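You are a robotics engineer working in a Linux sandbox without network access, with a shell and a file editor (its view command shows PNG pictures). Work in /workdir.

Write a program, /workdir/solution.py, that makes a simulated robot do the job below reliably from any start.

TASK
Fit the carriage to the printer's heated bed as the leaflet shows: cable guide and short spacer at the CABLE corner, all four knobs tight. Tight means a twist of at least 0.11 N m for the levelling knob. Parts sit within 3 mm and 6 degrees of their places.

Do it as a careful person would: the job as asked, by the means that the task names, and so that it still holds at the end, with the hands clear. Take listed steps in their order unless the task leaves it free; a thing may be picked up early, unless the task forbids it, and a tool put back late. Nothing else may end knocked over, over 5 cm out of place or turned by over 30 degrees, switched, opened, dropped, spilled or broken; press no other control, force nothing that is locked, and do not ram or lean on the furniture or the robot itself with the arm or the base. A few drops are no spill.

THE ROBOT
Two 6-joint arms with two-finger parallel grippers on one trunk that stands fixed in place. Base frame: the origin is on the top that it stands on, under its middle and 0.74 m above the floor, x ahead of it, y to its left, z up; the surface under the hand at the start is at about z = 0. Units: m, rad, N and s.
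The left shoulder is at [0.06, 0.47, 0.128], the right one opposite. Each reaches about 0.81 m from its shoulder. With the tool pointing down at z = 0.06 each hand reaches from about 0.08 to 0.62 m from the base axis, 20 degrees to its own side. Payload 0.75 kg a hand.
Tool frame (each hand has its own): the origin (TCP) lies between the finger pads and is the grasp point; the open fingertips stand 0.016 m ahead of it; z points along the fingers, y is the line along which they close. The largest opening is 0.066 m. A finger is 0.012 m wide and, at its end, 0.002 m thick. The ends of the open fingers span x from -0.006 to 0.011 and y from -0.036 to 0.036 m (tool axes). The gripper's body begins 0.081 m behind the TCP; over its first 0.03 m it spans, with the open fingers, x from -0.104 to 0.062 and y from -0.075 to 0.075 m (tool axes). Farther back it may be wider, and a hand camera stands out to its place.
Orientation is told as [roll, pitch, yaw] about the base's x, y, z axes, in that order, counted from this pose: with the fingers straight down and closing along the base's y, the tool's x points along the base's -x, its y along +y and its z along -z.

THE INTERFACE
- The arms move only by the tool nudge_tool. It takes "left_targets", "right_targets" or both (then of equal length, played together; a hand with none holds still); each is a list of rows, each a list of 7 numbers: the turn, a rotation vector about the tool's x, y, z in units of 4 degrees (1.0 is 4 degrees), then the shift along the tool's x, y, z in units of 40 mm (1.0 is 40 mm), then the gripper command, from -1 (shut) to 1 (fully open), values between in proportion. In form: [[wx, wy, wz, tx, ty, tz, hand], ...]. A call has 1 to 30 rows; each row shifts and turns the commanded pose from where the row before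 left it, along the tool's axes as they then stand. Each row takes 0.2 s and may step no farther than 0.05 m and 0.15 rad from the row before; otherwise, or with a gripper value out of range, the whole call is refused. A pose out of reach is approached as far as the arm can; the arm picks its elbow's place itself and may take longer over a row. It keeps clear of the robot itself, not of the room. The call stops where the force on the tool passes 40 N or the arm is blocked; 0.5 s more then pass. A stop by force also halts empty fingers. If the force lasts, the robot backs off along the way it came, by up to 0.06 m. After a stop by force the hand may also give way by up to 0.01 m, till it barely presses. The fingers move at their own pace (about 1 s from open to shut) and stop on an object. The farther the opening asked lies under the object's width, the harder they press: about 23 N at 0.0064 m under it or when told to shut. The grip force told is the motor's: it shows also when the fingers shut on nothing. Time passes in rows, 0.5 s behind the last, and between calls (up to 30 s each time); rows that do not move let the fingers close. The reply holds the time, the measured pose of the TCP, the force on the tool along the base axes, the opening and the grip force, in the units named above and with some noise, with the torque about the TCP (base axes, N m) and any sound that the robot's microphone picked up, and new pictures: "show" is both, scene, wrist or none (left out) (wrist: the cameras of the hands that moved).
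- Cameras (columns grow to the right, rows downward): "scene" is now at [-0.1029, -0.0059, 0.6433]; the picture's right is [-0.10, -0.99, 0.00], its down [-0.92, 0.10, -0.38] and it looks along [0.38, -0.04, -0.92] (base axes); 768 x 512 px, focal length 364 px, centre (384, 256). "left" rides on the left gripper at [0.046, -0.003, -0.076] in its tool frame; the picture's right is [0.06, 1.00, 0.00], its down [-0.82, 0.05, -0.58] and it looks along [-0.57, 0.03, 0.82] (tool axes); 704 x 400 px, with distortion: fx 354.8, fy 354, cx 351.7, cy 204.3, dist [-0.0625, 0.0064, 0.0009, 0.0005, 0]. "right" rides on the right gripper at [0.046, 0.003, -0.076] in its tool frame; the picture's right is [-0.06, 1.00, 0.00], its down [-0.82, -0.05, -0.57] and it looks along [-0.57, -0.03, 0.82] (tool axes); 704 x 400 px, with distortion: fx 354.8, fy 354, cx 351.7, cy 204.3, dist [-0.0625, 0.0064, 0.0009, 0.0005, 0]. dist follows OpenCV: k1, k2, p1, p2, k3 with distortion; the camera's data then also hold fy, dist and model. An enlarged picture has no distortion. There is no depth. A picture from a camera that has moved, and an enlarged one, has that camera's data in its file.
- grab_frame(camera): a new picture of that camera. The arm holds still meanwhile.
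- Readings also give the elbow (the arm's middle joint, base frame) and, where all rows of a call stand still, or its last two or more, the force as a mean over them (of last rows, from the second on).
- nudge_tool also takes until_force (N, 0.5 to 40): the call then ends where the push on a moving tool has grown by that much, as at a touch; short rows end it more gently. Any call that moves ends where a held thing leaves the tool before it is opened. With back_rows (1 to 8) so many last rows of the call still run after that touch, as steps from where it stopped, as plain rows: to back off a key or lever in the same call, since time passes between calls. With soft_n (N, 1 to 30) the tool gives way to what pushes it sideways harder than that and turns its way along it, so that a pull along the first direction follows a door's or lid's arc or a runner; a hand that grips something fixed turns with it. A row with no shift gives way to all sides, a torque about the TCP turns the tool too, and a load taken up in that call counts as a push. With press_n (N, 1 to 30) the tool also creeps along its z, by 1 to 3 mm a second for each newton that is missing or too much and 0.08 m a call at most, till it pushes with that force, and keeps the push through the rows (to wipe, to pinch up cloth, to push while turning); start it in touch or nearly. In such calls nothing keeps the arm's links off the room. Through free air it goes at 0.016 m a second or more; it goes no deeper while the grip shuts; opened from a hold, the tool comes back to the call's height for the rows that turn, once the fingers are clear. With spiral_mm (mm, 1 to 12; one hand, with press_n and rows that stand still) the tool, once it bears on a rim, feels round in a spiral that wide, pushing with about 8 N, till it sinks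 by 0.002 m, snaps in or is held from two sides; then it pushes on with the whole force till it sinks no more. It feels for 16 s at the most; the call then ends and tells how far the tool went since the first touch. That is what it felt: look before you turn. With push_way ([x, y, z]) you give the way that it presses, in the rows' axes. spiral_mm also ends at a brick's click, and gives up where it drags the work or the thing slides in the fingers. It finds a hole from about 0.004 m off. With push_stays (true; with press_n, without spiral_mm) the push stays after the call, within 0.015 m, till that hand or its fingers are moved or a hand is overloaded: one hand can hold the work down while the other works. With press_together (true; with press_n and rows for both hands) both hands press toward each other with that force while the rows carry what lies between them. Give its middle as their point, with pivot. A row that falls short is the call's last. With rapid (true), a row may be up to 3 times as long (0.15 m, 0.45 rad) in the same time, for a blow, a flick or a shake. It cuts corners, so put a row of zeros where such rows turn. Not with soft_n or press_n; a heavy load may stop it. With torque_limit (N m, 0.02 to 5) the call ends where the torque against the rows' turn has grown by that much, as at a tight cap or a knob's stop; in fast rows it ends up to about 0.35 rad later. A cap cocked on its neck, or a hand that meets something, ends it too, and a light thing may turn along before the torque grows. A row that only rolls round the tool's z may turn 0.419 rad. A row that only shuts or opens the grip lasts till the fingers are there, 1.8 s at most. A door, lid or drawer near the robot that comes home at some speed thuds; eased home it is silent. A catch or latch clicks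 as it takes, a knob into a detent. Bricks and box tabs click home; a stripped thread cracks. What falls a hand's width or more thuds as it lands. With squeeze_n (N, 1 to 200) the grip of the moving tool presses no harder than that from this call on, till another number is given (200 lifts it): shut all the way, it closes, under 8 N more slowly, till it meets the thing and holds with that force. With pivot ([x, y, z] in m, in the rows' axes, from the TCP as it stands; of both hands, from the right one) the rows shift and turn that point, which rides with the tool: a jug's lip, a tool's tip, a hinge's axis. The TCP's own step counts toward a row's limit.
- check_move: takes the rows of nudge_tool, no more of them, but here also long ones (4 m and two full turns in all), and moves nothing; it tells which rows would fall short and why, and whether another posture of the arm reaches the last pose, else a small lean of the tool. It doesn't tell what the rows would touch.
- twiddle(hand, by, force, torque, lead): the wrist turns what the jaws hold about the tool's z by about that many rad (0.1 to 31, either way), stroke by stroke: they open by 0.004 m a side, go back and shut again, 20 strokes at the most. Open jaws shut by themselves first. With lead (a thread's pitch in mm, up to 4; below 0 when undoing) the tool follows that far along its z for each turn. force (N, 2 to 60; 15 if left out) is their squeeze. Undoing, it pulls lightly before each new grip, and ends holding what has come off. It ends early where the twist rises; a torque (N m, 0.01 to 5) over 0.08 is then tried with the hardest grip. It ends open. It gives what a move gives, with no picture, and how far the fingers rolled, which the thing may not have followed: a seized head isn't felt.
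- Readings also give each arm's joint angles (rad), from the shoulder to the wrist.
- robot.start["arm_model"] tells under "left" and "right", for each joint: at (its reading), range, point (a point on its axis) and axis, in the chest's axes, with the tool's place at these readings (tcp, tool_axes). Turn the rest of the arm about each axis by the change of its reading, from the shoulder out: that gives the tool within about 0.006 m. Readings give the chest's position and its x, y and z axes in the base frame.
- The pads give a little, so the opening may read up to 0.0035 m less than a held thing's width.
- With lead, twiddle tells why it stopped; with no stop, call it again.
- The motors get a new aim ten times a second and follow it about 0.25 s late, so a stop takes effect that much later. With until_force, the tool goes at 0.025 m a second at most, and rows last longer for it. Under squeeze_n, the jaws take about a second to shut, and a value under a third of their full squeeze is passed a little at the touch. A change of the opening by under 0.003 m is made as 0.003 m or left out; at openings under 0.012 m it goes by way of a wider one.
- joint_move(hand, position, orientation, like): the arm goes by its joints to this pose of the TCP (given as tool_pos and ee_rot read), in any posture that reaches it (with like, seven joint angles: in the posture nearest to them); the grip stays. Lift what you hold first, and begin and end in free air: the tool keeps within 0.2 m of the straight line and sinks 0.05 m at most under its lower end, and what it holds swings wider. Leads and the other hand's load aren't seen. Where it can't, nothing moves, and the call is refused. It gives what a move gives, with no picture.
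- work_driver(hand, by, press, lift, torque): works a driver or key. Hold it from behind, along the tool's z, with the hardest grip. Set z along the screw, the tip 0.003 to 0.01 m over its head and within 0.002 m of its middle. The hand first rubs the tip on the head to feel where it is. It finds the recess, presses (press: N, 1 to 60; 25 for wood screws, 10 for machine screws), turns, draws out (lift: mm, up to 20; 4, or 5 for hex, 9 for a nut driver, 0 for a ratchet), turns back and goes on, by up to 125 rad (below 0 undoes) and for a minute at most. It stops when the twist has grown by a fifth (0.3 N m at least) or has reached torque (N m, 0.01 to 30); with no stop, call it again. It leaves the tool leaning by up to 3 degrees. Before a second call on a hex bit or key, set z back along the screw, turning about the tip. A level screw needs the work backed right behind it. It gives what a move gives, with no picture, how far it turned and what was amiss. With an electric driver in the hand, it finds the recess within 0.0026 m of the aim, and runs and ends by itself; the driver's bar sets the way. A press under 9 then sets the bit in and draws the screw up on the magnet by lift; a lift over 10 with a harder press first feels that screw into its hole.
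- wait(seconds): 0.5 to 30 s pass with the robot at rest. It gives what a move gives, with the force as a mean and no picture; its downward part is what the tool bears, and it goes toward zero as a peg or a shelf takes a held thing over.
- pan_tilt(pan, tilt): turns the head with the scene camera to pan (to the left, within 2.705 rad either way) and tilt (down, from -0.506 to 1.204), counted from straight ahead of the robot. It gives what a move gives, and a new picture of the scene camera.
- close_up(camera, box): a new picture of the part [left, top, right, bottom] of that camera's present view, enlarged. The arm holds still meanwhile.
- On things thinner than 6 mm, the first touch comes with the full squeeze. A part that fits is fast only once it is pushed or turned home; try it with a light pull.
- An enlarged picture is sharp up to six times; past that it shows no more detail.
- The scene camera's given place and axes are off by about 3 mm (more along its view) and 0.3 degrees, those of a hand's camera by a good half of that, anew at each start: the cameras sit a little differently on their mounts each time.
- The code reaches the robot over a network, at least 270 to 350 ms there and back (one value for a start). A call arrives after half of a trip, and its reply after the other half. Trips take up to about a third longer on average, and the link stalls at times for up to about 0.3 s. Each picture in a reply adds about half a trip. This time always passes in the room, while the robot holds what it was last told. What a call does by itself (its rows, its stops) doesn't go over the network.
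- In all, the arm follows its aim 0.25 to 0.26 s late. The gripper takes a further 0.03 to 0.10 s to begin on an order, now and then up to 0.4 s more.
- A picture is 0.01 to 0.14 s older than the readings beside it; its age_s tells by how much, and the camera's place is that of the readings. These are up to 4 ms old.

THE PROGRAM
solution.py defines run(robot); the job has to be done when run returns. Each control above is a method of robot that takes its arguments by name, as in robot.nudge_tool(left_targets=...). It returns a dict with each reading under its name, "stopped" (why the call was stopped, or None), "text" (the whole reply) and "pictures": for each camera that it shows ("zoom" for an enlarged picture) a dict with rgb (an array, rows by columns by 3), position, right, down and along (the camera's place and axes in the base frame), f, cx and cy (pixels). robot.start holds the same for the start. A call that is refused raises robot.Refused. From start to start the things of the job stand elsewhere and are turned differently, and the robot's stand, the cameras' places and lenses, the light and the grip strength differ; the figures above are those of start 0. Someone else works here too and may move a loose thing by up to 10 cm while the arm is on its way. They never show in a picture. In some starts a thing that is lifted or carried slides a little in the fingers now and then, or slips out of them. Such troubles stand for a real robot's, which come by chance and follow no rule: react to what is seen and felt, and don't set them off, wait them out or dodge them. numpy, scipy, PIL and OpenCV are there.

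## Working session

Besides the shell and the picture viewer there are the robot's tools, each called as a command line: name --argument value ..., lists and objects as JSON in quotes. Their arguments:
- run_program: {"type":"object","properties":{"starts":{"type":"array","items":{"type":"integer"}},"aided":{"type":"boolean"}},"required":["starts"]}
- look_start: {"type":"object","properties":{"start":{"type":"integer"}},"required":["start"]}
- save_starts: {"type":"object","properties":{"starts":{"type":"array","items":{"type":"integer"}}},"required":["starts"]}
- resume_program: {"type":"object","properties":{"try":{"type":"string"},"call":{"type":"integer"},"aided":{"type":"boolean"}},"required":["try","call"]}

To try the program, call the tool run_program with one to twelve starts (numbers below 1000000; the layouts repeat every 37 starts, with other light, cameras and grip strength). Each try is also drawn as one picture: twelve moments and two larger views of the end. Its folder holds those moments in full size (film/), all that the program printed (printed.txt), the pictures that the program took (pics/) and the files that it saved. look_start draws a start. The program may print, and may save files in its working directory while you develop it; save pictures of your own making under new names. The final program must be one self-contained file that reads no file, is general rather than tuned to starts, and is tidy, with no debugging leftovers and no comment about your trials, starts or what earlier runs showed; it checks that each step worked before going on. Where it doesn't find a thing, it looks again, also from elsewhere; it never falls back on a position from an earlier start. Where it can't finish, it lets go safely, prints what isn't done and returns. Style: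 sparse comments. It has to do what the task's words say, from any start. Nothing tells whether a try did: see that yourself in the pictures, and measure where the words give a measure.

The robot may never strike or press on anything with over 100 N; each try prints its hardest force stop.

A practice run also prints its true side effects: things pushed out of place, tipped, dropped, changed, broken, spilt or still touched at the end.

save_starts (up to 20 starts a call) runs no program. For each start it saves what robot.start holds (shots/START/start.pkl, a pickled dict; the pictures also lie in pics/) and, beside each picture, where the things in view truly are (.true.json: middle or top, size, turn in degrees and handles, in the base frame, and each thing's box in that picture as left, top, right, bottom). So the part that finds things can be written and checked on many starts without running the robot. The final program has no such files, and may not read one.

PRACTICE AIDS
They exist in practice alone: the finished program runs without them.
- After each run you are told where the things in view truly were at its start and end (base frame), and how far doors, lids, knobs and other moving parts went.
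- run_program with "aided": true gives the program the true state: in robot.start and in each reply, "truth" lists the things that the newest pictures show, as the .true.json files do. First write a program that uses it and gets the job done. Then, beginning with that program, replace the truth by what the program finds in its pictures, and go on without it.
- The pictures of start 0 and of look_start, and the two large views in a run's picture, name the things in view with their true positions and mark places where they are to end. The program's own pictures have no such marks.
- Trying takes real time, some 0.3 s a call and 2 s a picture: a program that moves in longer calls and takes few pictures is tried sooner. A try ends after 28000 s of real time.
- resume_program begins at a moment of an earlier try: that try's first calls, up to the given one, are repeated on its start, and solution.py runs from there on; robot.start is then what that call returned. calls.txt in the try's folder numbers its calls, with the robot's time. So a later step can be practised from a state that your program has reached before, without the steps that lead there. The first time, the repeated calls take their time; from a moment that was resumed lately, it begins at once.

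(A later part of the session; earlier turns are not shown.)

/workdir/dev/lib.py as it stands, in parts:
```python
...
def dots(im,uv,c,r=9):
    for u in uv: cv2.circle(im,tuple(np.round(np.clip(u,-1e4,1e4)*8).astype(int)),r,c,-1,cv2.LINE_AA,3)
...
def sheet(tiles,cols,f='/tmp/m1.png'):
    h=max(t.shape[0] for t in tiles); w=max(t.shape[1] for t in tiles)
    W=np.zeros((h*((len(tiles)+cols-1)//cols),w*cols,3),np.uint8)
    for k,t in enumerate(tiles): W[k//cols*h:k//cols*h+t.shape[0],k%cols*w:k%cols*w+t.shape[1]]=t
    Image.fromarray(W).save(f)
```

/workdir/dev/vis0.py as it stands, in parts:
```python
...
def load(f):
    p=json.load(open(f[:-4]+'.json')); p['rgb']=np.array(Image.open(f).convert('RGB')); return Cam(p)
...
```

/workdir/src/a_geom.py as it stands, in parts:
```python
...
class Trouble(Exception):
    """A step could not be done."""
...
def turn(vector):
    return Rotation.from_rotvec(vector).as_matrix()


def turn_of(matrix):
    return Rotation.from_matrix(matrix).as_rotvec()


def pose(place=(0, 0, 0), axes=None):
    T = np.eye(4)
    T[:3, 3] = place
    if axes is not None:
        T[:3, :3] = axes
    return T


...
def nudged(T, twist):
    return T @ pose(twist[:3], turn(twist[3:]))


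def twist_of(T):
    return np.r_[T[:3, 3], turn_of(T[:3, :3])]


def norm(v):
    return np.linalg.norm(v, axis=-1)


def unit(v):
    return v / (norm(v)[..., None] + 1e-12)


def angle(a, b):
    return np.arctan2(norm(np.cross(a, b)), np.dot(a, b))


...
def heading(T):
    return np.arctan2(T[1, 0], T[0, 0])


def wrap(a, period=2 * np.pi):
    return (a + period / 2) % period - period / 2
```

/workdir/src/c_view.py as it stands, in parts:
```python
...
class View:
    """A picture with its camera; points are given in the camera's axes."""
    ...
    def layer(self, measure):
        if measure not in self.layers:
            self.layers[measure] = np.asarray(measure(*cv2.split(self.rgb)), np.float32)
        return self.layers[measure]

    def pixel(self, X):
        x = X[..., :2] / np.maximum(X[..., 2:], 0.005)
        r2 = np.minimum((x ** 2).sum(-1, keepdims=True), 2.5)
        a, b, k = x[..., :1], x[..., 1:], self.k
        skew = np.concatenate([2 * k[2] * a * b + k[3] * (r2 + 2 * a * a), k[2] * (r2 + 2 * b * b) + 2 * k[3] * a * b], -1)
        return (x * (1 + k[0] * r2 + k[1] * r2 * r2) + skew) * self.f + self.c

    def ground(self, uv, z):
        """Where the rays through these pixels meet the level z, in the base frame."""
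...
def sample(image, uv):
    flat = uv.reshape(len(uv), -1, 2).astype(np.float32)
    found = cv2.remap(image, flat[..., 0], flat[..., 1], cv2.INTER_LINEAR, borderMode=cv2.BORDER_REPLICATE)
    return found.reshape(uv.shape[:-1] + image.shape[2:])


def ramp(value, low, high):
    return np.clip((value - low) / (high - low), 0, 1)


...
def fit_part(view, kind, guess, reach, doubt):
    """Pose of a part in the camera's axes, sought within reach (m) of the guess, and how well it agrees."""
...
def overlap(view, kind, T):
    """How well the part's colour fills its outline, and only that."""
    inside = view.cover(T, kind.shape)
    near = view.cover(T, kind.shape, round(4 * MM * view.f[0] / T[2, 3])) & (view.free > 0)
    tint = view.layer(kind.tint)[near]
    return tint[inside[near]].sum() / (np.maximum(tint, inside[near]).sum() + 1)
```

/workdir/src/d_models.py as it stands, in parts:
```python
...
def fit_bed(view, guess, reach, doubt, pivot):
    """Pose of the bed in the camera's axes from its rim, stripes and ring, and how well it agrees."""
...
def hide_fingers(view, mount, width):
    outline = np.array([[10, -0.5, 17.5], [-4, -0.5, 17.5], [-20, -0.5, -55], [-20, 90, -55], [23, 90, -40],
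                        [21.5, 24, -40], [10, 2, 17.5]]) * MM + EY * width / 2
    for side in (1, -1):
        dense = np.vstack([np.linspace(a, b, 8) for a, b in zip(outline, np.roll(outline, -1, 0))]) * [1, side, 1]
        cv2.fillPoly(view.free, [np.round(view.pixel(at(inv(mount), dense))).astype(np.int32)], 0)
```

```bash
cd /workdir; cat > src/e_arm.py <<'E'

# ---------------------------------------------------------------- the arms

JOINTS = [0, 1, 3, 4, 5, 6]
FULL_OPENING = 0.066
CARRY = 0.095  # height of the TCP on the way
ROLL_LIMIT = 2.9
HAND = np.array([[x, y, z] for z in (-70, -115) for x, y in [(-35, -75), (0, -76), (35, -75), (38, -38), (62, -12), (62, 12),
                 (38, 38), (35, 75), (0, 76), (-35, 75), (-38, 38), (-38, -38)]]
                + [[x, y, -85] for x in (-70, -104) for y in (-30, 0, 30)] + [[0, -35, 16], [0, 35, 16]]) * MM


class Room:
    """What the hands must keep off: the head's pole, the arms' feet and the leaflet's stand."""

    def __init__(self):
        self.posts = [(np.array([0.02, 0.0]), 0.045)]
        self.leaflet = None

    def gap(self, points):
        gaps = [norm(points[:, :2] - centre).min() - radius for centre, radius in self.posts]
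        if self.leaflet is not None:
            x, y, z = at(inv(self.leaflet), points).T
            gaps.append(np.maximum(0.34 * z - 0.94 * x, abs(y) - 0.23).min())
        return min(gaps)


class Arm:
    """One arm. Joint readings plus a bias give the true pose; the aim is what the motors were last told."""

    def __init__(self, robot, side, room):
        self.robot, self.side, self.room = robot, side, room
        model, chest = robot.start["arm_model"][side], np.array(robot.start["chest position"])
        self.home, self.limits = np.array(model["at"])[JOINTS], np.array(model["range"])[JOINTS]
        self.points, self.axes = np.array(model["point"])[JOINTS] + chest, unit(np.array(model["axis"])[JOINTS])
        self.rest = pose(model["tcp"] + chest, turn(turn_of(np.transpose(model["tool_axes"]))))
        self.limits[2, 0] = 0.35
        self.limits[5] = -ROLL_LIMIT, ROLL_LIMIT
        self.shoulder = self.points[1]
        self.outward = np.sign(self.shoulder[1])
        room.posts.append((self.shoulder[:2], 0.075))
        self.bias, self.lag = np.zeros(6), np.zeros(6)
        self.read(robot.start)
        self.aim, self.opening = self.q, FULL_OPENING
        self.mount = inv(self.tool()) @ View(robot.start["pictures"][side]).pose
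        self.bed = self.kind = self.held = None

    def chain(self, q):
        T, axes, points = np.eye(4), [], []
        for axis, point, change in zip(self.axes, self.points, q - self.home):
            axes.append(T[:3, :3] @ axis)
            points.append(at(T, point))
            R = cv2.Rodrigues(axis * change)[0]
            T = T @ pose(point - R @ point, R)
        T = T @ self.rest
        return T, np.c_[np.cross(axes, T[:3, 3] - points), axes].T

    def tool(self, q=None):
        return self.chain((self.q if q is None else q) + self.bias)[0]

    def solve(self, T, q=None):
        """The joint readings at which the tool truly stands at T, or None."""
        if q is None:
            swivel = -np.arctan2(*(T[:3, 3] - self.shoulder)[1::-1])
            q = np.array([swivel, 0.3, 1.6, 0, 1.25, wrap(heading(T @ pose(axes=DOWN)) + swivel)])
        for _ in range(25):
            now, J = self.chain(q + self.bias)
            error = np.r_[T[:3, 3] - now[:3, 3], turn_of(T[:3, :3] @ now[:3, :3].T)]
            if abs(error).max() < 1e-5:
                return q
            step = np.linalg.solve(J.T @ J + 1e-7 * np.eye(6), J.T @ error)
            q = np.clip(q + step / max(1, abs(step).max() / 0.5), *self.limits.T)
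        return None

    def gap(self, T):
        points = HAND if self.held is None else np.vstack([HAND, at(self.held, self.kind.shape.hull[::5])])
        return self.room.gap(at(T, points))

    def read(self, reply):
        self.reply = reply
        self.q = np.array(reply[self.side + "_joint angles"])[JOINTS]
        self.width = reply[self.side + "_width"]
        self.force = np.array(reply[self.side + "_contact_force"])

    def sync(self):
        """Makes the aim known again, after a call that the robot ended or steered by itself."""
        T = self.chain(self.q)[0]
        like = np.insert(self.q, 2, 0).tolist()
        self.aim = self.q
        self.read(self.robot.joint_move(hand=self.side, position=T[:3, 3].tolist(), like=like,
                                        orientation=Rotation.from_matrix(T[:3, :3] @ DOWN).as_euler("xyz").tolist()))

    def play(self, path, **options):
        """Moves the aim through these joint angles; False if the robot stopped on the way."""
        rows, before = [], self.chain(self.aim)[0]
        grip = min(2 * self.opening / FULL_OPENING - 1, 1)
        for goal in path:
            whole = twist_of(inv(before) @ self.chain(goal)[0])
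            rolls = np.allclose(goal[:5], self.aim[:5], atol=1e-9, rtol=0)
            count = int(max(norm(whole[:3]) / 0.04, abs(goal - self.aim)[5] / 0.4 if rolls else norm(whole[3:]) / 0.135)) + 1
            for q in np.linspace(self.aim, goal, count + 1)[1:]:
                after = self.chain(q)[0]
                step = twist_of(inv(before) @ after)
                rows.append([*(step[3:] / np.radians(4)).tolist(), *(step[:3] / 0.04).tolist(), float(grip)])
                before = after
            self.aim = goal
        for first in range(0, len(rows), 30):
            self.read(self.robot.nudge_tool(**{self.side + "_targets": rows[first:first + 30]}, **options))
            note_reply(self)  #D
            if self.reply["stopped"] or norm(self.chain(self.q)[0][:3, 3] - before[:3, 3]) > 0.045 and first + 30 >= len(rows):
                self.sync()
                return False
        return True

    def grip(self, opening, **options):
        self.opening = opening
        return self.play([self.aim], **options)

    def line(self, T, start=None, step=0.015):
        """Joint angles along a straight way to T, as far as the arm reaches."""
        q = self.q if start is None else start
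        origin = self.tool(q)
        way = twist_of(inv(origin) @ T)
        path = [q]
        for share in np.linspace(0, 1, int(max(norm(way[:3]) / step, norm(way[3:]) / 0.1)) + 2)[1:]:
            q = self.solve(nudged(origin, way * share), q)
            if q is None:
                break
            path.append(q)
        return path

    def raised(self, q, height=CARRY):
        T = self.tool(q)
        return self.line(pose(EZ * max(height - T[2, 3], 0)) @ T, q, 0.02)

    def sweep(self, stops):
        """An eased way through these joint angles, and how near it comes to anything."""
        path = []
        for a, b in zip(stops, stops[1:]):
            length = max(norm(self.tool(a)[:3, 3] - self.tool(b)[:3, 3]) / 0.03, abs(b - a).max() / 0.12)
            s = np.linspace(0, 1, int(length) + 2)[1:]
            path += [a + (b - a) * share for share in s - 0.4 * np.sin(2 * np.pi * s) / (2 * np.pi)]
        return path, min(self.gap(self.tool(q)) for q in path)

    def travel(self, goal, height=CARRY):
        """Goes up, across and down to these joint angles."""
        for _ in range(3):
            up, down = self.raised(self.q, height), self.raised(goal, height)[::-1]
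            wanted = min(0.025, self.gap(self.tool(up[-1])), self.gap(self.tool(down[0]))) - 0.003
            path, gap = self.sweep([up[-1], down[0]])
            if gap < wanted:
                hub = self.solve(pose((0.22, 0.2 * self.outward, max(height, 0.12)), DOWN))
                detour = self.sweep([up[-1], np.r_[hub[:5], up[-1][5]], np.r_[hub[:5], down[0][5]], down[0]])
                path = detour[0] if detour[1] > gap else path
            if self.play([q + self.lag for q in up[1:] + path + down[1:] + [goal]]):
                return
            self.play(self.raised(self.q, self.tool()[2, 3] + 0.04))
        raise Trouble(f"the {self.side} arm is blocked on its way")

    def park(self):
        self.travel(self.solve(pose((0.27, 0.48 * self.outward, 0.2), DOWN)), 0.12)

    def settle(self, T, point, tolerance, twist=0.03, tries=6):
        """Brings a point of the tool to its place over the table, always easing in from one side against the friction."""
        goal = self.solve(T, self.q)
        if goal is None:
            return np.inf
        sinking = np.linalg.solve(self.chain(goal + self.bias)[1], -np.eye(6)[2])
        away = np.array([-0.02 * self.outward, 0.07, 0.03, 0.04, 0.03, 0.03])
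        away[[2, 4]] *= np.where(sinking[[2, 4]] < 0, -1, 1)
        away[2] = min(away[2], goal[2] - 0.3)
        for attempt in range(tries):
            self.play([goal + self.lag - away * share for share in (0.6, 1, 1, 0.6, 0.35, 0.2, 0.1, 0.03, 0, 0)])
            miss = at(self.tool(), point) - at(T, point)
            spin = turn_of(self.tool()[:3, :3] @ T[:3, :3].T)
            note(f"   settle {attempt} miss {miss * 1e3} spin {np.degrees(spin)} lag {self.lag * 1e3}", 2)  #D
            self.lag = np.clip(self.lag + (goal - self.q) * (0.8 if attempt == 0 and norm(miss) > 0.003 else 0.4), -0.035, 0.035)
            if norm(miss[:2]) < tolerance and abs(miss[2]) < 0.0025 and abs(spin[2]) < twist:
                break
        return norm(miss[:2])

    def slide(self, shift, push=0.006, first=0.0):
        """Shifts the tool, leading it by up to push beyond the goal; returns by how much it fell short."""
        start, way = self.q, unit(shift)
        origin, lead = self.tool(), self.aim - self.q
        length, extra, short = norm(shift), 0.0, norm(shift)
        path = self.line(pose(shift) @ origin, start, 0.004)[1:]
        while True:
            if not self.play([q + lead for q in path + path[-1:]]):
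                return length - (self.tool()[:3, 3] - origin[:3, 3]) @ way
            short = length - (self.tool()[:3, 3] - origin[:3, 3]) @ way
            if short < 0.001 or extra >= push or not path:
                return short
            extra = min(extra + min(short, 0.004), push)
            path = self.line(pose(way * (length + extra)) @ origin, path[-1])[1:]

    def look(self, point=None, span=400):
        """A picture from the hand: whole, or so many pixels wide about a point in the tool's axes."""
        if point is None:
            reply = self.robot.grab_frame(camera=self.side)
        else:
            reply = close_up(self.robot, self.side, self.lens, at(inv(self.mount), point), span)
        view = View(next(iter(reply["pictures"].values())))
        view.pose = self.tool() @ self.mount
        hide_fingers(view, self.mount, self.width)
        return view


def close_up(robot, camera, whole, point, span):
    size = np.minimum(whole.size * span / whole.size[0], whole.size)
    corner = np.clip(whole.pixel(point) - size / 2, 0, whole.size - size)
    return robot.close_up(camera=camera, box=[int(v) for v in (*corner, *(corner + size))])

E
python3 - <<'E'
s=open('/workdir/src/e_arm.py').read()
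s=s.replace('''        self.mount = inv(self.tool()) @ View(robot.start["pictures"][side]).pose
''','''        self.lens = View(robot.start["pictures"][side])
        self.mount = inv(self.tool()) @ self.lens.pose
''')
open('/workdir/src/e_arm.py','w').write(s)
E
cat > src/f_find.py <<'E'

# ---------------------------------------------------------------- finding things

CELL = 0.0025
MAP_CORNER, MAP_CELLS = np.array([-0.15, -0.65]), (360, 520)


def table_map(view, measure, z):
    """A layer of the picture as seen from straight above."""
    x, y = np.meshgrid(*[MAP_CORNER[k] + CELL * np.arange(MAP_CELLS[k]) for k in (0, 1)], indexing="ij")
    return sample(view.layer(measure), view.pixel(at(inv(view.pose), np.dstack([x, y, 0 * x + z]))))


def footprint(outlines, yaw, half):
    mask = np.zeros((2 * half + 1,) * 2, np.uint8)
    for corners in outlines:
        cells = (corners @ turn(EZ * yaw).T)[:, 1::-1] / CELL + half
        cv2.fillConvexPoly(mask, cv2.convexHull(np.round(cells * 8).astype(np.int32)), 1, shift=3)
    return mask


def seek(image, inner, outer, yaws, half):
    """The pose on the table at which the map is highest in the inner outlines and lowest in the outer ones."""
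    best = -1, None
    for yaw in yaws:
        inside = footprint(inner, yaw, half)
        around = footprint(outer, yaw, half) if outer else cv2.dilate(inside, np.ones((9, 9), np.uint8))
        around = around > inside
        kernel = (inside / inside.sum() - around / around.sum()).astype(np.float32)
        _, score, _, cell = cv2.minMaxLoc(cv2.filter2D(image, -1, kernel, borderType=cv2.BORDER_REPLICATE))
        if score > best[0]:
            best = score, pose([*(MAP_CORNER + CELL * np.array(cell[::-1])), 0], turn(EZ * yaw))
    return best


def paper(r, g, b):
    return ramp(b / np.median(b), 1.0, 1.35) * ramp((r - b) / (r + g + b + 60), 0.09, 0.04)


def seek_leaflet(view):
    """The middle of the foot of the leaflet's stand, x pointing into it."""
    face, table = ([np.vstack(box(x0, x1, -215, 215, 0, 0)) * MM] for x0, x1 in ((0, 20), (-20, 0)))
    wide = [np.vstack(box(0, 20, -240, 240, 0, 0)) * MM]
    score, T = seek(table_map(view, paper, 0), face, table + wide, np.radians(np.arange(-40, 41, 2)), 100)
    return T if score > 0.3 else None


def blobs(view, kind):
    """Places in the base frame where a spot has this part's colour and size."""
    r, g, b = cv2.split(view.rgb)
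    mask = (view.layer(kind.tint) > 0.45) & (view.free > 0)
    if kind is SHORT:
        mask &= (view.layer(teal) < 0.6) & (b > 0.45 * np.median(b))
    mask = mask.astype(np.uint8)
    cv2.drawContours(mask, cv2.findContours(mask, cv2.RETR_EXTERNAL, cv2.CHAIN_APPROX_SIMPLE)[0], -1, 1, -1)
    _, labels, stats, middles = cv2.connectedComponentsWithStats(mask)
    depth = cv2.distanceTransform(np.pad(mask, 1), cv2.DIST_L2, 5)[1:-1, 1:-1].copy()
    places = []
    for _ in range(60):
        _, radius, _, (u, v) = cv2.minMaxLoc(depth)
        place = view.ground([u, v], 0.016)
        per_metre = view.f[0] / at(inv(view.pose), place)[2]
        if radius < 3:
            break
        spot = cv2.circle(np.zeros_like(mask), (u, v), int(radius), 1, -1) > 0
        cv2.circle(depth, (u, v), int(radius * 1.6), 0, -1)
        size, area = radius / per_metre / MM, stats[labels[v, u], 4] / (per_metre * MM) ** 2
        yellowish = (g - b)[spot].mean() > 0.16 * (r - b)[spot].mean()
        if kind is GUIDE and 5 < size < 20 and 300 < area < 1600:
            places.append(view.ground(middles[labels[v, u]], 0.014))
            depth[labels == labels[v, u]] = 0
        elif (kind is KNOB and 6 < size < 25 and 350 < area < 6500 and not yellowish
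              or kind is LONG and 5.5 < size < 12 and yellowish or kind is SHORT and 5.5 < size < 12 and area < 520):
            if kind is not KNOB or all(norm(place - other) > 0.028 for other in places):
                places.append(place)
    return places


def attitudes(kind):
    """Ways in which a part may lie the right way up."""
    if kind is GUIDE:
        return [turn(EZ * yaw) @ turn(EX * 0.15) for yaw in np.arange(12) * np.pi / 6]
    return [np.eye(3)] + [turn(0.4 * way) for way in (EX, -EX, EY, -EY)] * (kind is KNOB)


def identify(view, kind, guesses, reach=0.006):
    """The best fit from these guesses in the base frame, and its merit (about 1 for a sure one)."""
    best = None, 0
    for guess in guesses:
        T, agreed = fit_part(view, kind, inv(view.pose) @ guess, reach, (0.015, 0.35))
        merit = (agreed + 2 * overlap(view, kind, T)) / 2.7 if T[2, 3] > 0.04 else 0
        if merit > best[1]:
            best = view.pose @ T, merit
    return best


def lying_at(kind, place, ways):
    return [pose(place - R @ kind.shape.middle, R) for R in ways]

E
cat > /tmp/f.py <<'E'
import sys; sys.path.insert(0,'/workdir/dev')
from lib import *
tiles=[]
names={GUIDE:'cable guide',SHORT:'short spacer',LONG:'long spacer',KNOB:'levelling knob'}
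for s in (0,1,2,7,8,11):
    L=pickle.load(open(f'/workdir/runs/006_start{s}/log.pkl','rb')); r=[t for t in L if t[0]=='scene'][0][4]; v=View(r['pictures']['scene']); tr=r['truth']
    get=lambda n:[o for o in tr if o['name']==n]
    t0=time.time(); m=table_map(v,cool,0.006)
    sc,B=seek(m,BED.corners,None,np.radians(np.arange(0,90,3)),64); sc2,C=seek(m,CARRIAGE.shape.corners,None,np.radians(np.arange(0,180,4)),52); Lf=seek_leaflet(v)
    print(s,'bed',round(sc,2),B[:2,3],round(np.degrees(heading(B))),get('heated bed')[0]['centre'],get('heated bed')[0]['yaw'],'carr',round(sc2,2),C[:2,3],round(np.degrees(heading(C))),get('bed carriage')[0]['centre'],get('bed carriage')[0]['yaw'],round(time.time()-t0,2))
    im=v.rgb.astype(np.uint8)
    if Lf is not None: dots(im,v.pixel(at(inv(v.pose)@Lf,np.linspace([0,-.21,0],[0,.21,0],20))),(255,0,0),16)
    tiles.append(im[:330,100:668])
    z=View([t for t in L if t[0]=='zbed'][0][4]['pictures']['zoom'])
    res=[fit_bed(z,inv(z.pose)@B@pose(axes=turn(EZ*k*np.pi/2)),0.012,(0.01,0.02),np.zeros(3)) for k in range(4)]
    print('   ',[np.round(a,2) for T,a in res]); T=max(res,key=lambda r:sum(r[1]))[0]; W=z.pose@T; print('   ',W[:3,3]*1e3,np.degrees(heading(W)),np.degrees(angle(W[:3,2],EZ)))
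    z=View([t for t in L if t[0]=='ztile'][0][4]['pictures']['zoom'])
    for k in names:
        out=[]
        for p in blobs(z,k):
            T,mer=identify(z,k,lying_at(k,p,attitudes(k))); d=min(norm(p[:2]-o['centre'][:2]) for o in get(names[k])); out.append('%.0f/%.2f'%(d*1e3,mer))
        print('   ',k.name,out,end='')
    print()
sheet(tiles,3)
E
python3 /tmp/f.py
```

```text
0 bed 0.91 [0.215 0.012] 3 [0.213, 0.011, 0.019] -85.0 carr 0.86 [ 0.23  -0.275] 84 [0.225, -0.272, 0.018] 85.0 1.02
    [array([0.95, 0.09, 0.  ]), array([0.95, 0.88, 0.02]), array([0.95, 0.13, 0.  ]), array([0.97, 0.99, 0.83])]
    [214.437  10.299   1.161] -85.46619986030002 0.04507217242404108
    cable guide ['7/1.00', '199/0.35', '231/0.37']    short spacer ['5/0.91']    long spacer ['8/1.01', '7/1.01', '8/1.02']    knob ['2/0.99', '4/1.06', '4/1.07', '5/1.07']
1 bed 0.9 [0.302 0.032] 3 [0.305, 0.029, 0.019] -85.0 carr 0.85 [ 0.238 -0.25 ] 68 [0.235, -0.251, 0.018] -113.0 0.96
    [array([0.92, 0.15, 0.  ]), array([0.93, 0.88, 0.  ]), array([0.92, 0.15, 0.  ]), array([0.94, 0.99, 0.8 ])]
    [304.432  30.994   0.742] -85.52406326274057 0.22857093272272888
    cable guide ['7/0.91', '265/0.52']    short spacer ['5/0.93']    long spacer ['6/1.00', '6/1.02', '8/1.02']    knob ['2/1.06', '4/1.07', '3/1.07', '12/0.69']
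2 bed 0.71 [ 0.243 -0.03 ] 0 [0.244, -0.032, 0.019] -91.0 carr 0.78 [ 0.23 -0.27] 76 [0.228, -0.269, 0.018] -103.0 0.92
    [array([0.95, 0.16, 0.  ]), array([0.95, 0.88, 0.  ]), array([0.95, 0.2 , 0.  ]), array([0.97, 0.99, 0.8 ])]
    [243.341 -30.827   0.518] -90.7371999645035 0.13377752777277982
    cable guide ['510/0.38', '5/0.94', '434/0.46', '551/0.51', '442/0.44', '434/0.34', '375/0.60', '384/0.47']    short spacer ['5/0.82', '620/0.61', '285/0.34']    long spacer ['4/0.99', '5/0.96', '4/0.97']    knob ['1/1.06', '2/1.06', '2/1.07', '7/0.98', '368/0.54']
7 bed 0.9 [ 0.272 -0.032] 0 [0.277, -0.035, 0.019] -89.0 carr 0.83 [ 0.267 -0.315] 160 [0.267, -0.311, 0.018] -20.0 0.93
    [array([0.95, 0.22, 0.  ]), array([0.95, 0.89, 0.  ]), array([0.95, 0.21, 0.  ]), array([0.98, 0.99, 0.8 ])]
    [273.248 -34.329   1.68 ] -88.84580629030523 0.18086417056129717
    cable guide ['4/0.98']    short spacer ['3/0.94']    long spacer ['3/1.00', '6/0.98', '5/1.01']    knob ['5/1.06', '5/1.01', '3/1.06', '1/1.06']
8 bed 0.9 [ 0.233 -0.003] 87 [0.231, 0.005, 0.019] -93.0 carr 0.87 [ 0.2  -0.29] 160 [0.194, -0.277, 0.018] -20.0 0.98
    [array([0.95, 0.88, 0.  ]), array([0.95, 0.12, 0.  ]), array([0.98, 0.99, 0.88]), array([0.95, 0.12, 0.  ])]
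    [232.978  -3.23    1.359] -92.54399267488914 0.5725213825268664
    cable guide ['224/0.39', '11/1.01']    short spacer ['8/0.97']    long spacer ['7/0.96', '8/0.99', '8/1.00']    knob ['9/1.03', '8/1.06', '10/1.05', '8/1.05']
11 bed 0.9 [ 0.28  -0.037] 0 [0.274, -0.044, 0.019] -90.0 carr 0.85 [ 0.225 -0.298] 148 [0.218, -0.301, 0.018] 148.0 0.86
    [array([0.92, 0.18, 0.  ]), array([0.92, 0.89, 0.02]), array([0.92, 0.21, 0.02]), array([0.94, 0.99, 0.83])]
    [278.107 -38.54    3.827] -90.29130646081589 0.6578153553481132
    cable guide ['17/0.98']    short spacer ['13/0.94']    long spacer ['15/1.02', '13/1.02', '14/1.01']    knob ['7/1.07', '10/1.06', '11/1.07', '12/1.04']
```

View /tmp/m1.png

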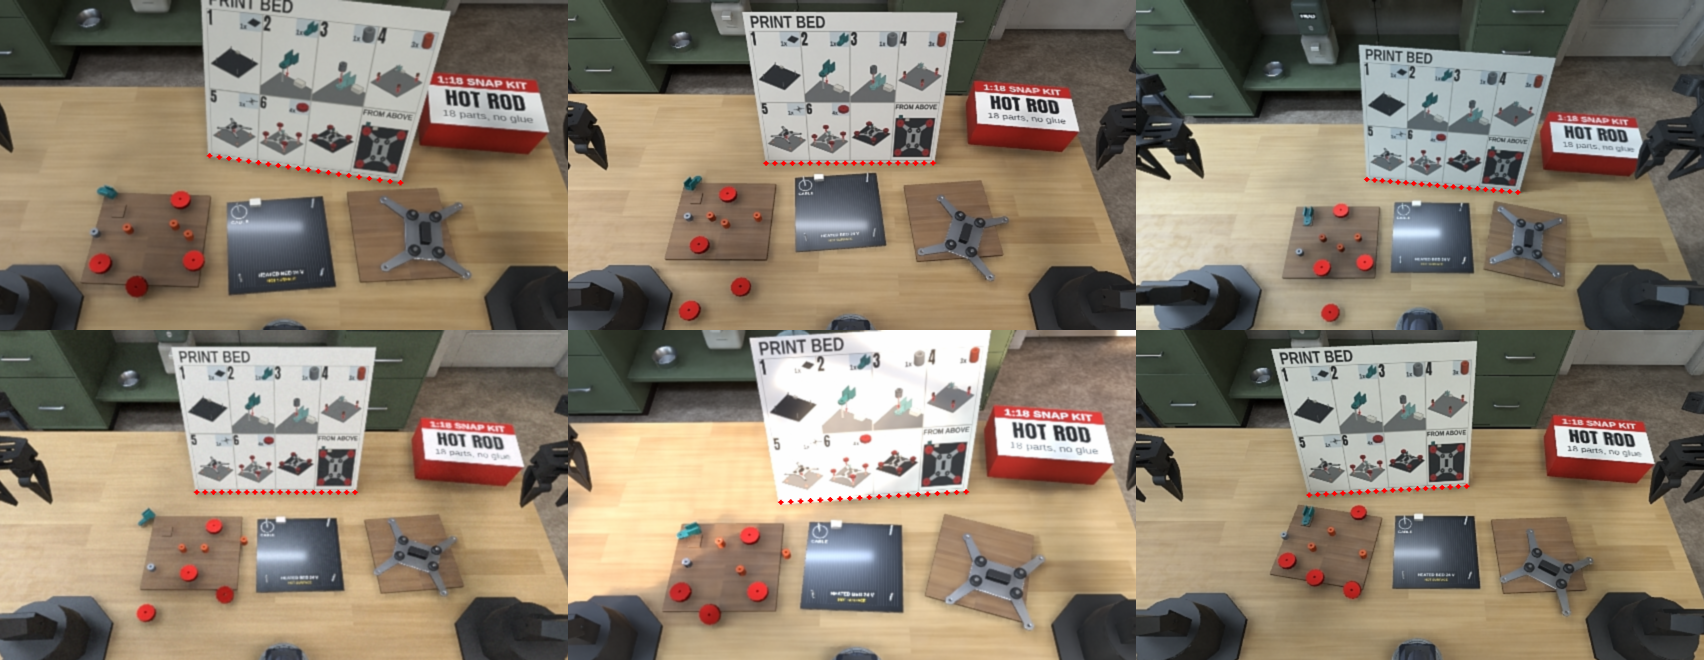

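```bash
cd /workdir; ls; ls src dev runs; wc -l src/*.py dev/*.py; cat src/a_geom.py src/b_shapes.py
```

```text
dev
pics
runs
shots
solution.py
src
start0
dev:
base.py
bedfit0.py
dims.py
e1.py
e2.py
e3.py
e4.py
g1.py
g2.py
g3.py
g4.py
kin0.py
lib.py
mont.py
t1.py
t2.py
t3.py
vis0.py

runs:
002_start0
003_start0
004_start0
004_start12
005_start0
005_start12
005_start17
005_start19
005_start3
005_start8
006_start0
006_start1
006_start11
006_start2
006_start7
006_start8

src:
a_geom.py
b_shapes.py
c_view.py
d_models.py
e_arm.py
f_find.py
   74 src/a_geom.py
   67 src/b_shapes.py
  178 src/c_view.py
  135 src/d_models.py
  214 src/e_arm.py
   99 src/f_find.py
   33 dev/base.py
   94 dev/bedfit0.py
   30 dev/dims.py
   20 dev/e1.py
   33 dev/e2.py
   29 dev/e3.py
   48 dev/e4.py
   36 dev/g1.py
   24 dev/g2.py
   20 dev/g3.py
   28 dev/g4.py
   24 dev/kin0.py
   23 dev/lib.py
   13 dev/mont.py
   19 dev/t1.py
   24 dev/t2.py
   24 dev/t3.py
   34 dev/vis0.py
 1323 total
"""Fits the cable guide, the spacers, the carriage and the levelling knobs to a printer's heated bed."""
import cv2
import numpy as np
from scipy.optimize import least_squares
from scipy.spatial.transform import Rotation

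cv2.setNumThreads(1)
MM = 0.001
EX, EY, EZ = np.eye(3)
DOWN = np.diag([-1.0, 1.0, -1.0])


class Trouble(Exception):
    """A step could not be done."""


# ---------------------------------------------------------------- poses

def turn(vector):
    return Rotation.from_rotvec(vector).as_matrix()


def turn_of(matrix):
    return Rotation.from_matrix(matrix).as_rotvec()


def pose(place=(0, 0, 0), axes=None):
    T = np.eye(4)
    T[:3, 3] = place
    if axes is not None:
        T[:3, :3] = axes
    return T


def inv(T):
    return pose(-T[:3, 3] @ T[:3, :3], T[:3, :3].T)


def at(T, points):
    return np.asarray(points, float) @ T[:3, :3].T + T[:3, 3]


def nudged(T, twist):
    return T @ pose(twist[:3], turn(twist[3:]))


def twist_of(T):
    return np.r_[T[:3, 3], turn_of(T[:3, :3])]


def norm(v):
    return np.linalg.norm(v, axis=-1)


def unit(v):
    return v / (norm(v)[..., None] + 1e-12)


def angle(a, b):
    return np.arctan2(norm(np.cross(a, b)), np.dot(a, b))


def swing(a, b):
    """The smallest turn that takes direction a to direction b."""
    return turn(unit(np.cross(a, b)) * angle(a, b))


def heading(T):
    return np.arctan2(T[1, 0], T[0, 0])


def wrap(a, period=2 * np.pi):
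    return (a + period / 2) % period - period / 2


# ---------------------------------------------------------------- shapes (given in mm, origin under the bore)

def slab(outline, z0, z1):
    return [np.c_[outline, np.full(len(outline), z)] for z in (z0, z1)]


def box(x0, x1, y0, y1, z0, z1):
    return slab([[x0, y0], [x1, y0], [x1, y1], [x0, y1]], z0, z1)


def disc(radius, z0, z1, x=0, y=0, top=None, sides=36):
    a = np.linspace(0, 2 * np.pi, sides, endpoint=False)
    ring = np.c_[np.cos(a), np.sin(a), 0 * a]
    return [ring * radius + [x, y, z0], ring * (top or radius) + [x, y, z1]]


class Shape:
    """A union of convex solids, each between a low and a high outline, with points along its edges and bores."""

    def __init__(self, solids, bores=(), step=1.5):
        edges, planes, self.first, self.corners = [], [], [], []

        def edge(a, b, n1, n2, smooth=False):
            count = max(1, round(norm(b - a) / MM / step))
            edges.extend(np.r_[a + (b - a) * (k + 0.5) / count, unit(b - a), n1, n2, smooth] for k in range(count))

        for low, high in solids:
            low, high = low * MM, high * MM
            normals = unit(np.cross(np.roll(low, -1, 0) - low, high - low) / MM ** 2)
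            self.first.append(len(planes))
            self.corners.append(np.vstack([low, high]))
            planes += [np.r_[n, n @ p] for n, p in zip([*normals, EZ, -EZ], [*low, high[0], low[0]])]
            for i, n in enumerate(normals):
                j = (i + 1) % len(low)
                edge(high[i], high[j], n, EZ)
                edge(low[i], low[j], n, -EZ)
                edge(low[i], high[i], n, normals[i - 1], len(low) > 8)
        self.planes, edges = np.array(planes), np.array(edges)
        p, n1, n2 = edges[:, :3], edges[:, 6:9], edges[:, 9:12]
        edges = list(edges[~(self.holds(p + (0.5 * n1 - 0.15 * n2) * MM) | self.holds(p + (0.5 * n2 - 0.15 * n1) * MM))])
        for x, y, z, radius in bores:
            rim = disc(radius, z, z, x, y, sides=20)[0] * MM
            for a, b in zip(rim, np.roll(rim, -1, 0)):
                edge(a, b, 2 * EZ, 2 * EZ)
        self.edges = np.array(edges)
        self.hull = np.vstack(self.corners)
        self.middle = (self.hull.min(0) + self.hull.max(0)) / 2
        self.radius = norm(self.hull - self.middle).max()

    def holds(self, points):
        depth = points @ self.planes[:, :3].T - self.planes[:, 3]
        return (np.maximum.reduceat(depth, self.first, 1) < 0).any(1)

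    def seen_from(self, eye):
        """Visible edge points, their tangents and outward directions, and whether they lie on the outline."""
        p, t, n1, n2, smooth = np.split(self.edges, [3, 6, 9, 12], 1)
        f1, f2 = ((eye - p) * n1).sum(1) > 0, ((eye - p) * n2).sum(1) > 0
        keep = (f1 != f2) | (f1 & f2 & (smooth[:, 0] == 0))
        p, t, out = p[keep], t[keep], (n1 + n2)[keep]
        slope = (p + 0.28 * MM * out - eye) @ self.planes[:, :3].T + 1e-12
        reach = (self.planes[:, 3] - self.planes[:, :3] @ eye) / slope
        enter = np.maximum.reduceat(np.where(slope < 0, reach, -np.inf), self.first, 1)
        hit = enter < np.minimum.reduceat(np.where(slope > 0, reach, np.inf), self.first, 1)
        shown = ~(hit & (enter < 1)).any(1)
        return p[shown], t[shown], unit(out[shown]), ~hit.any(1)[shown]
```

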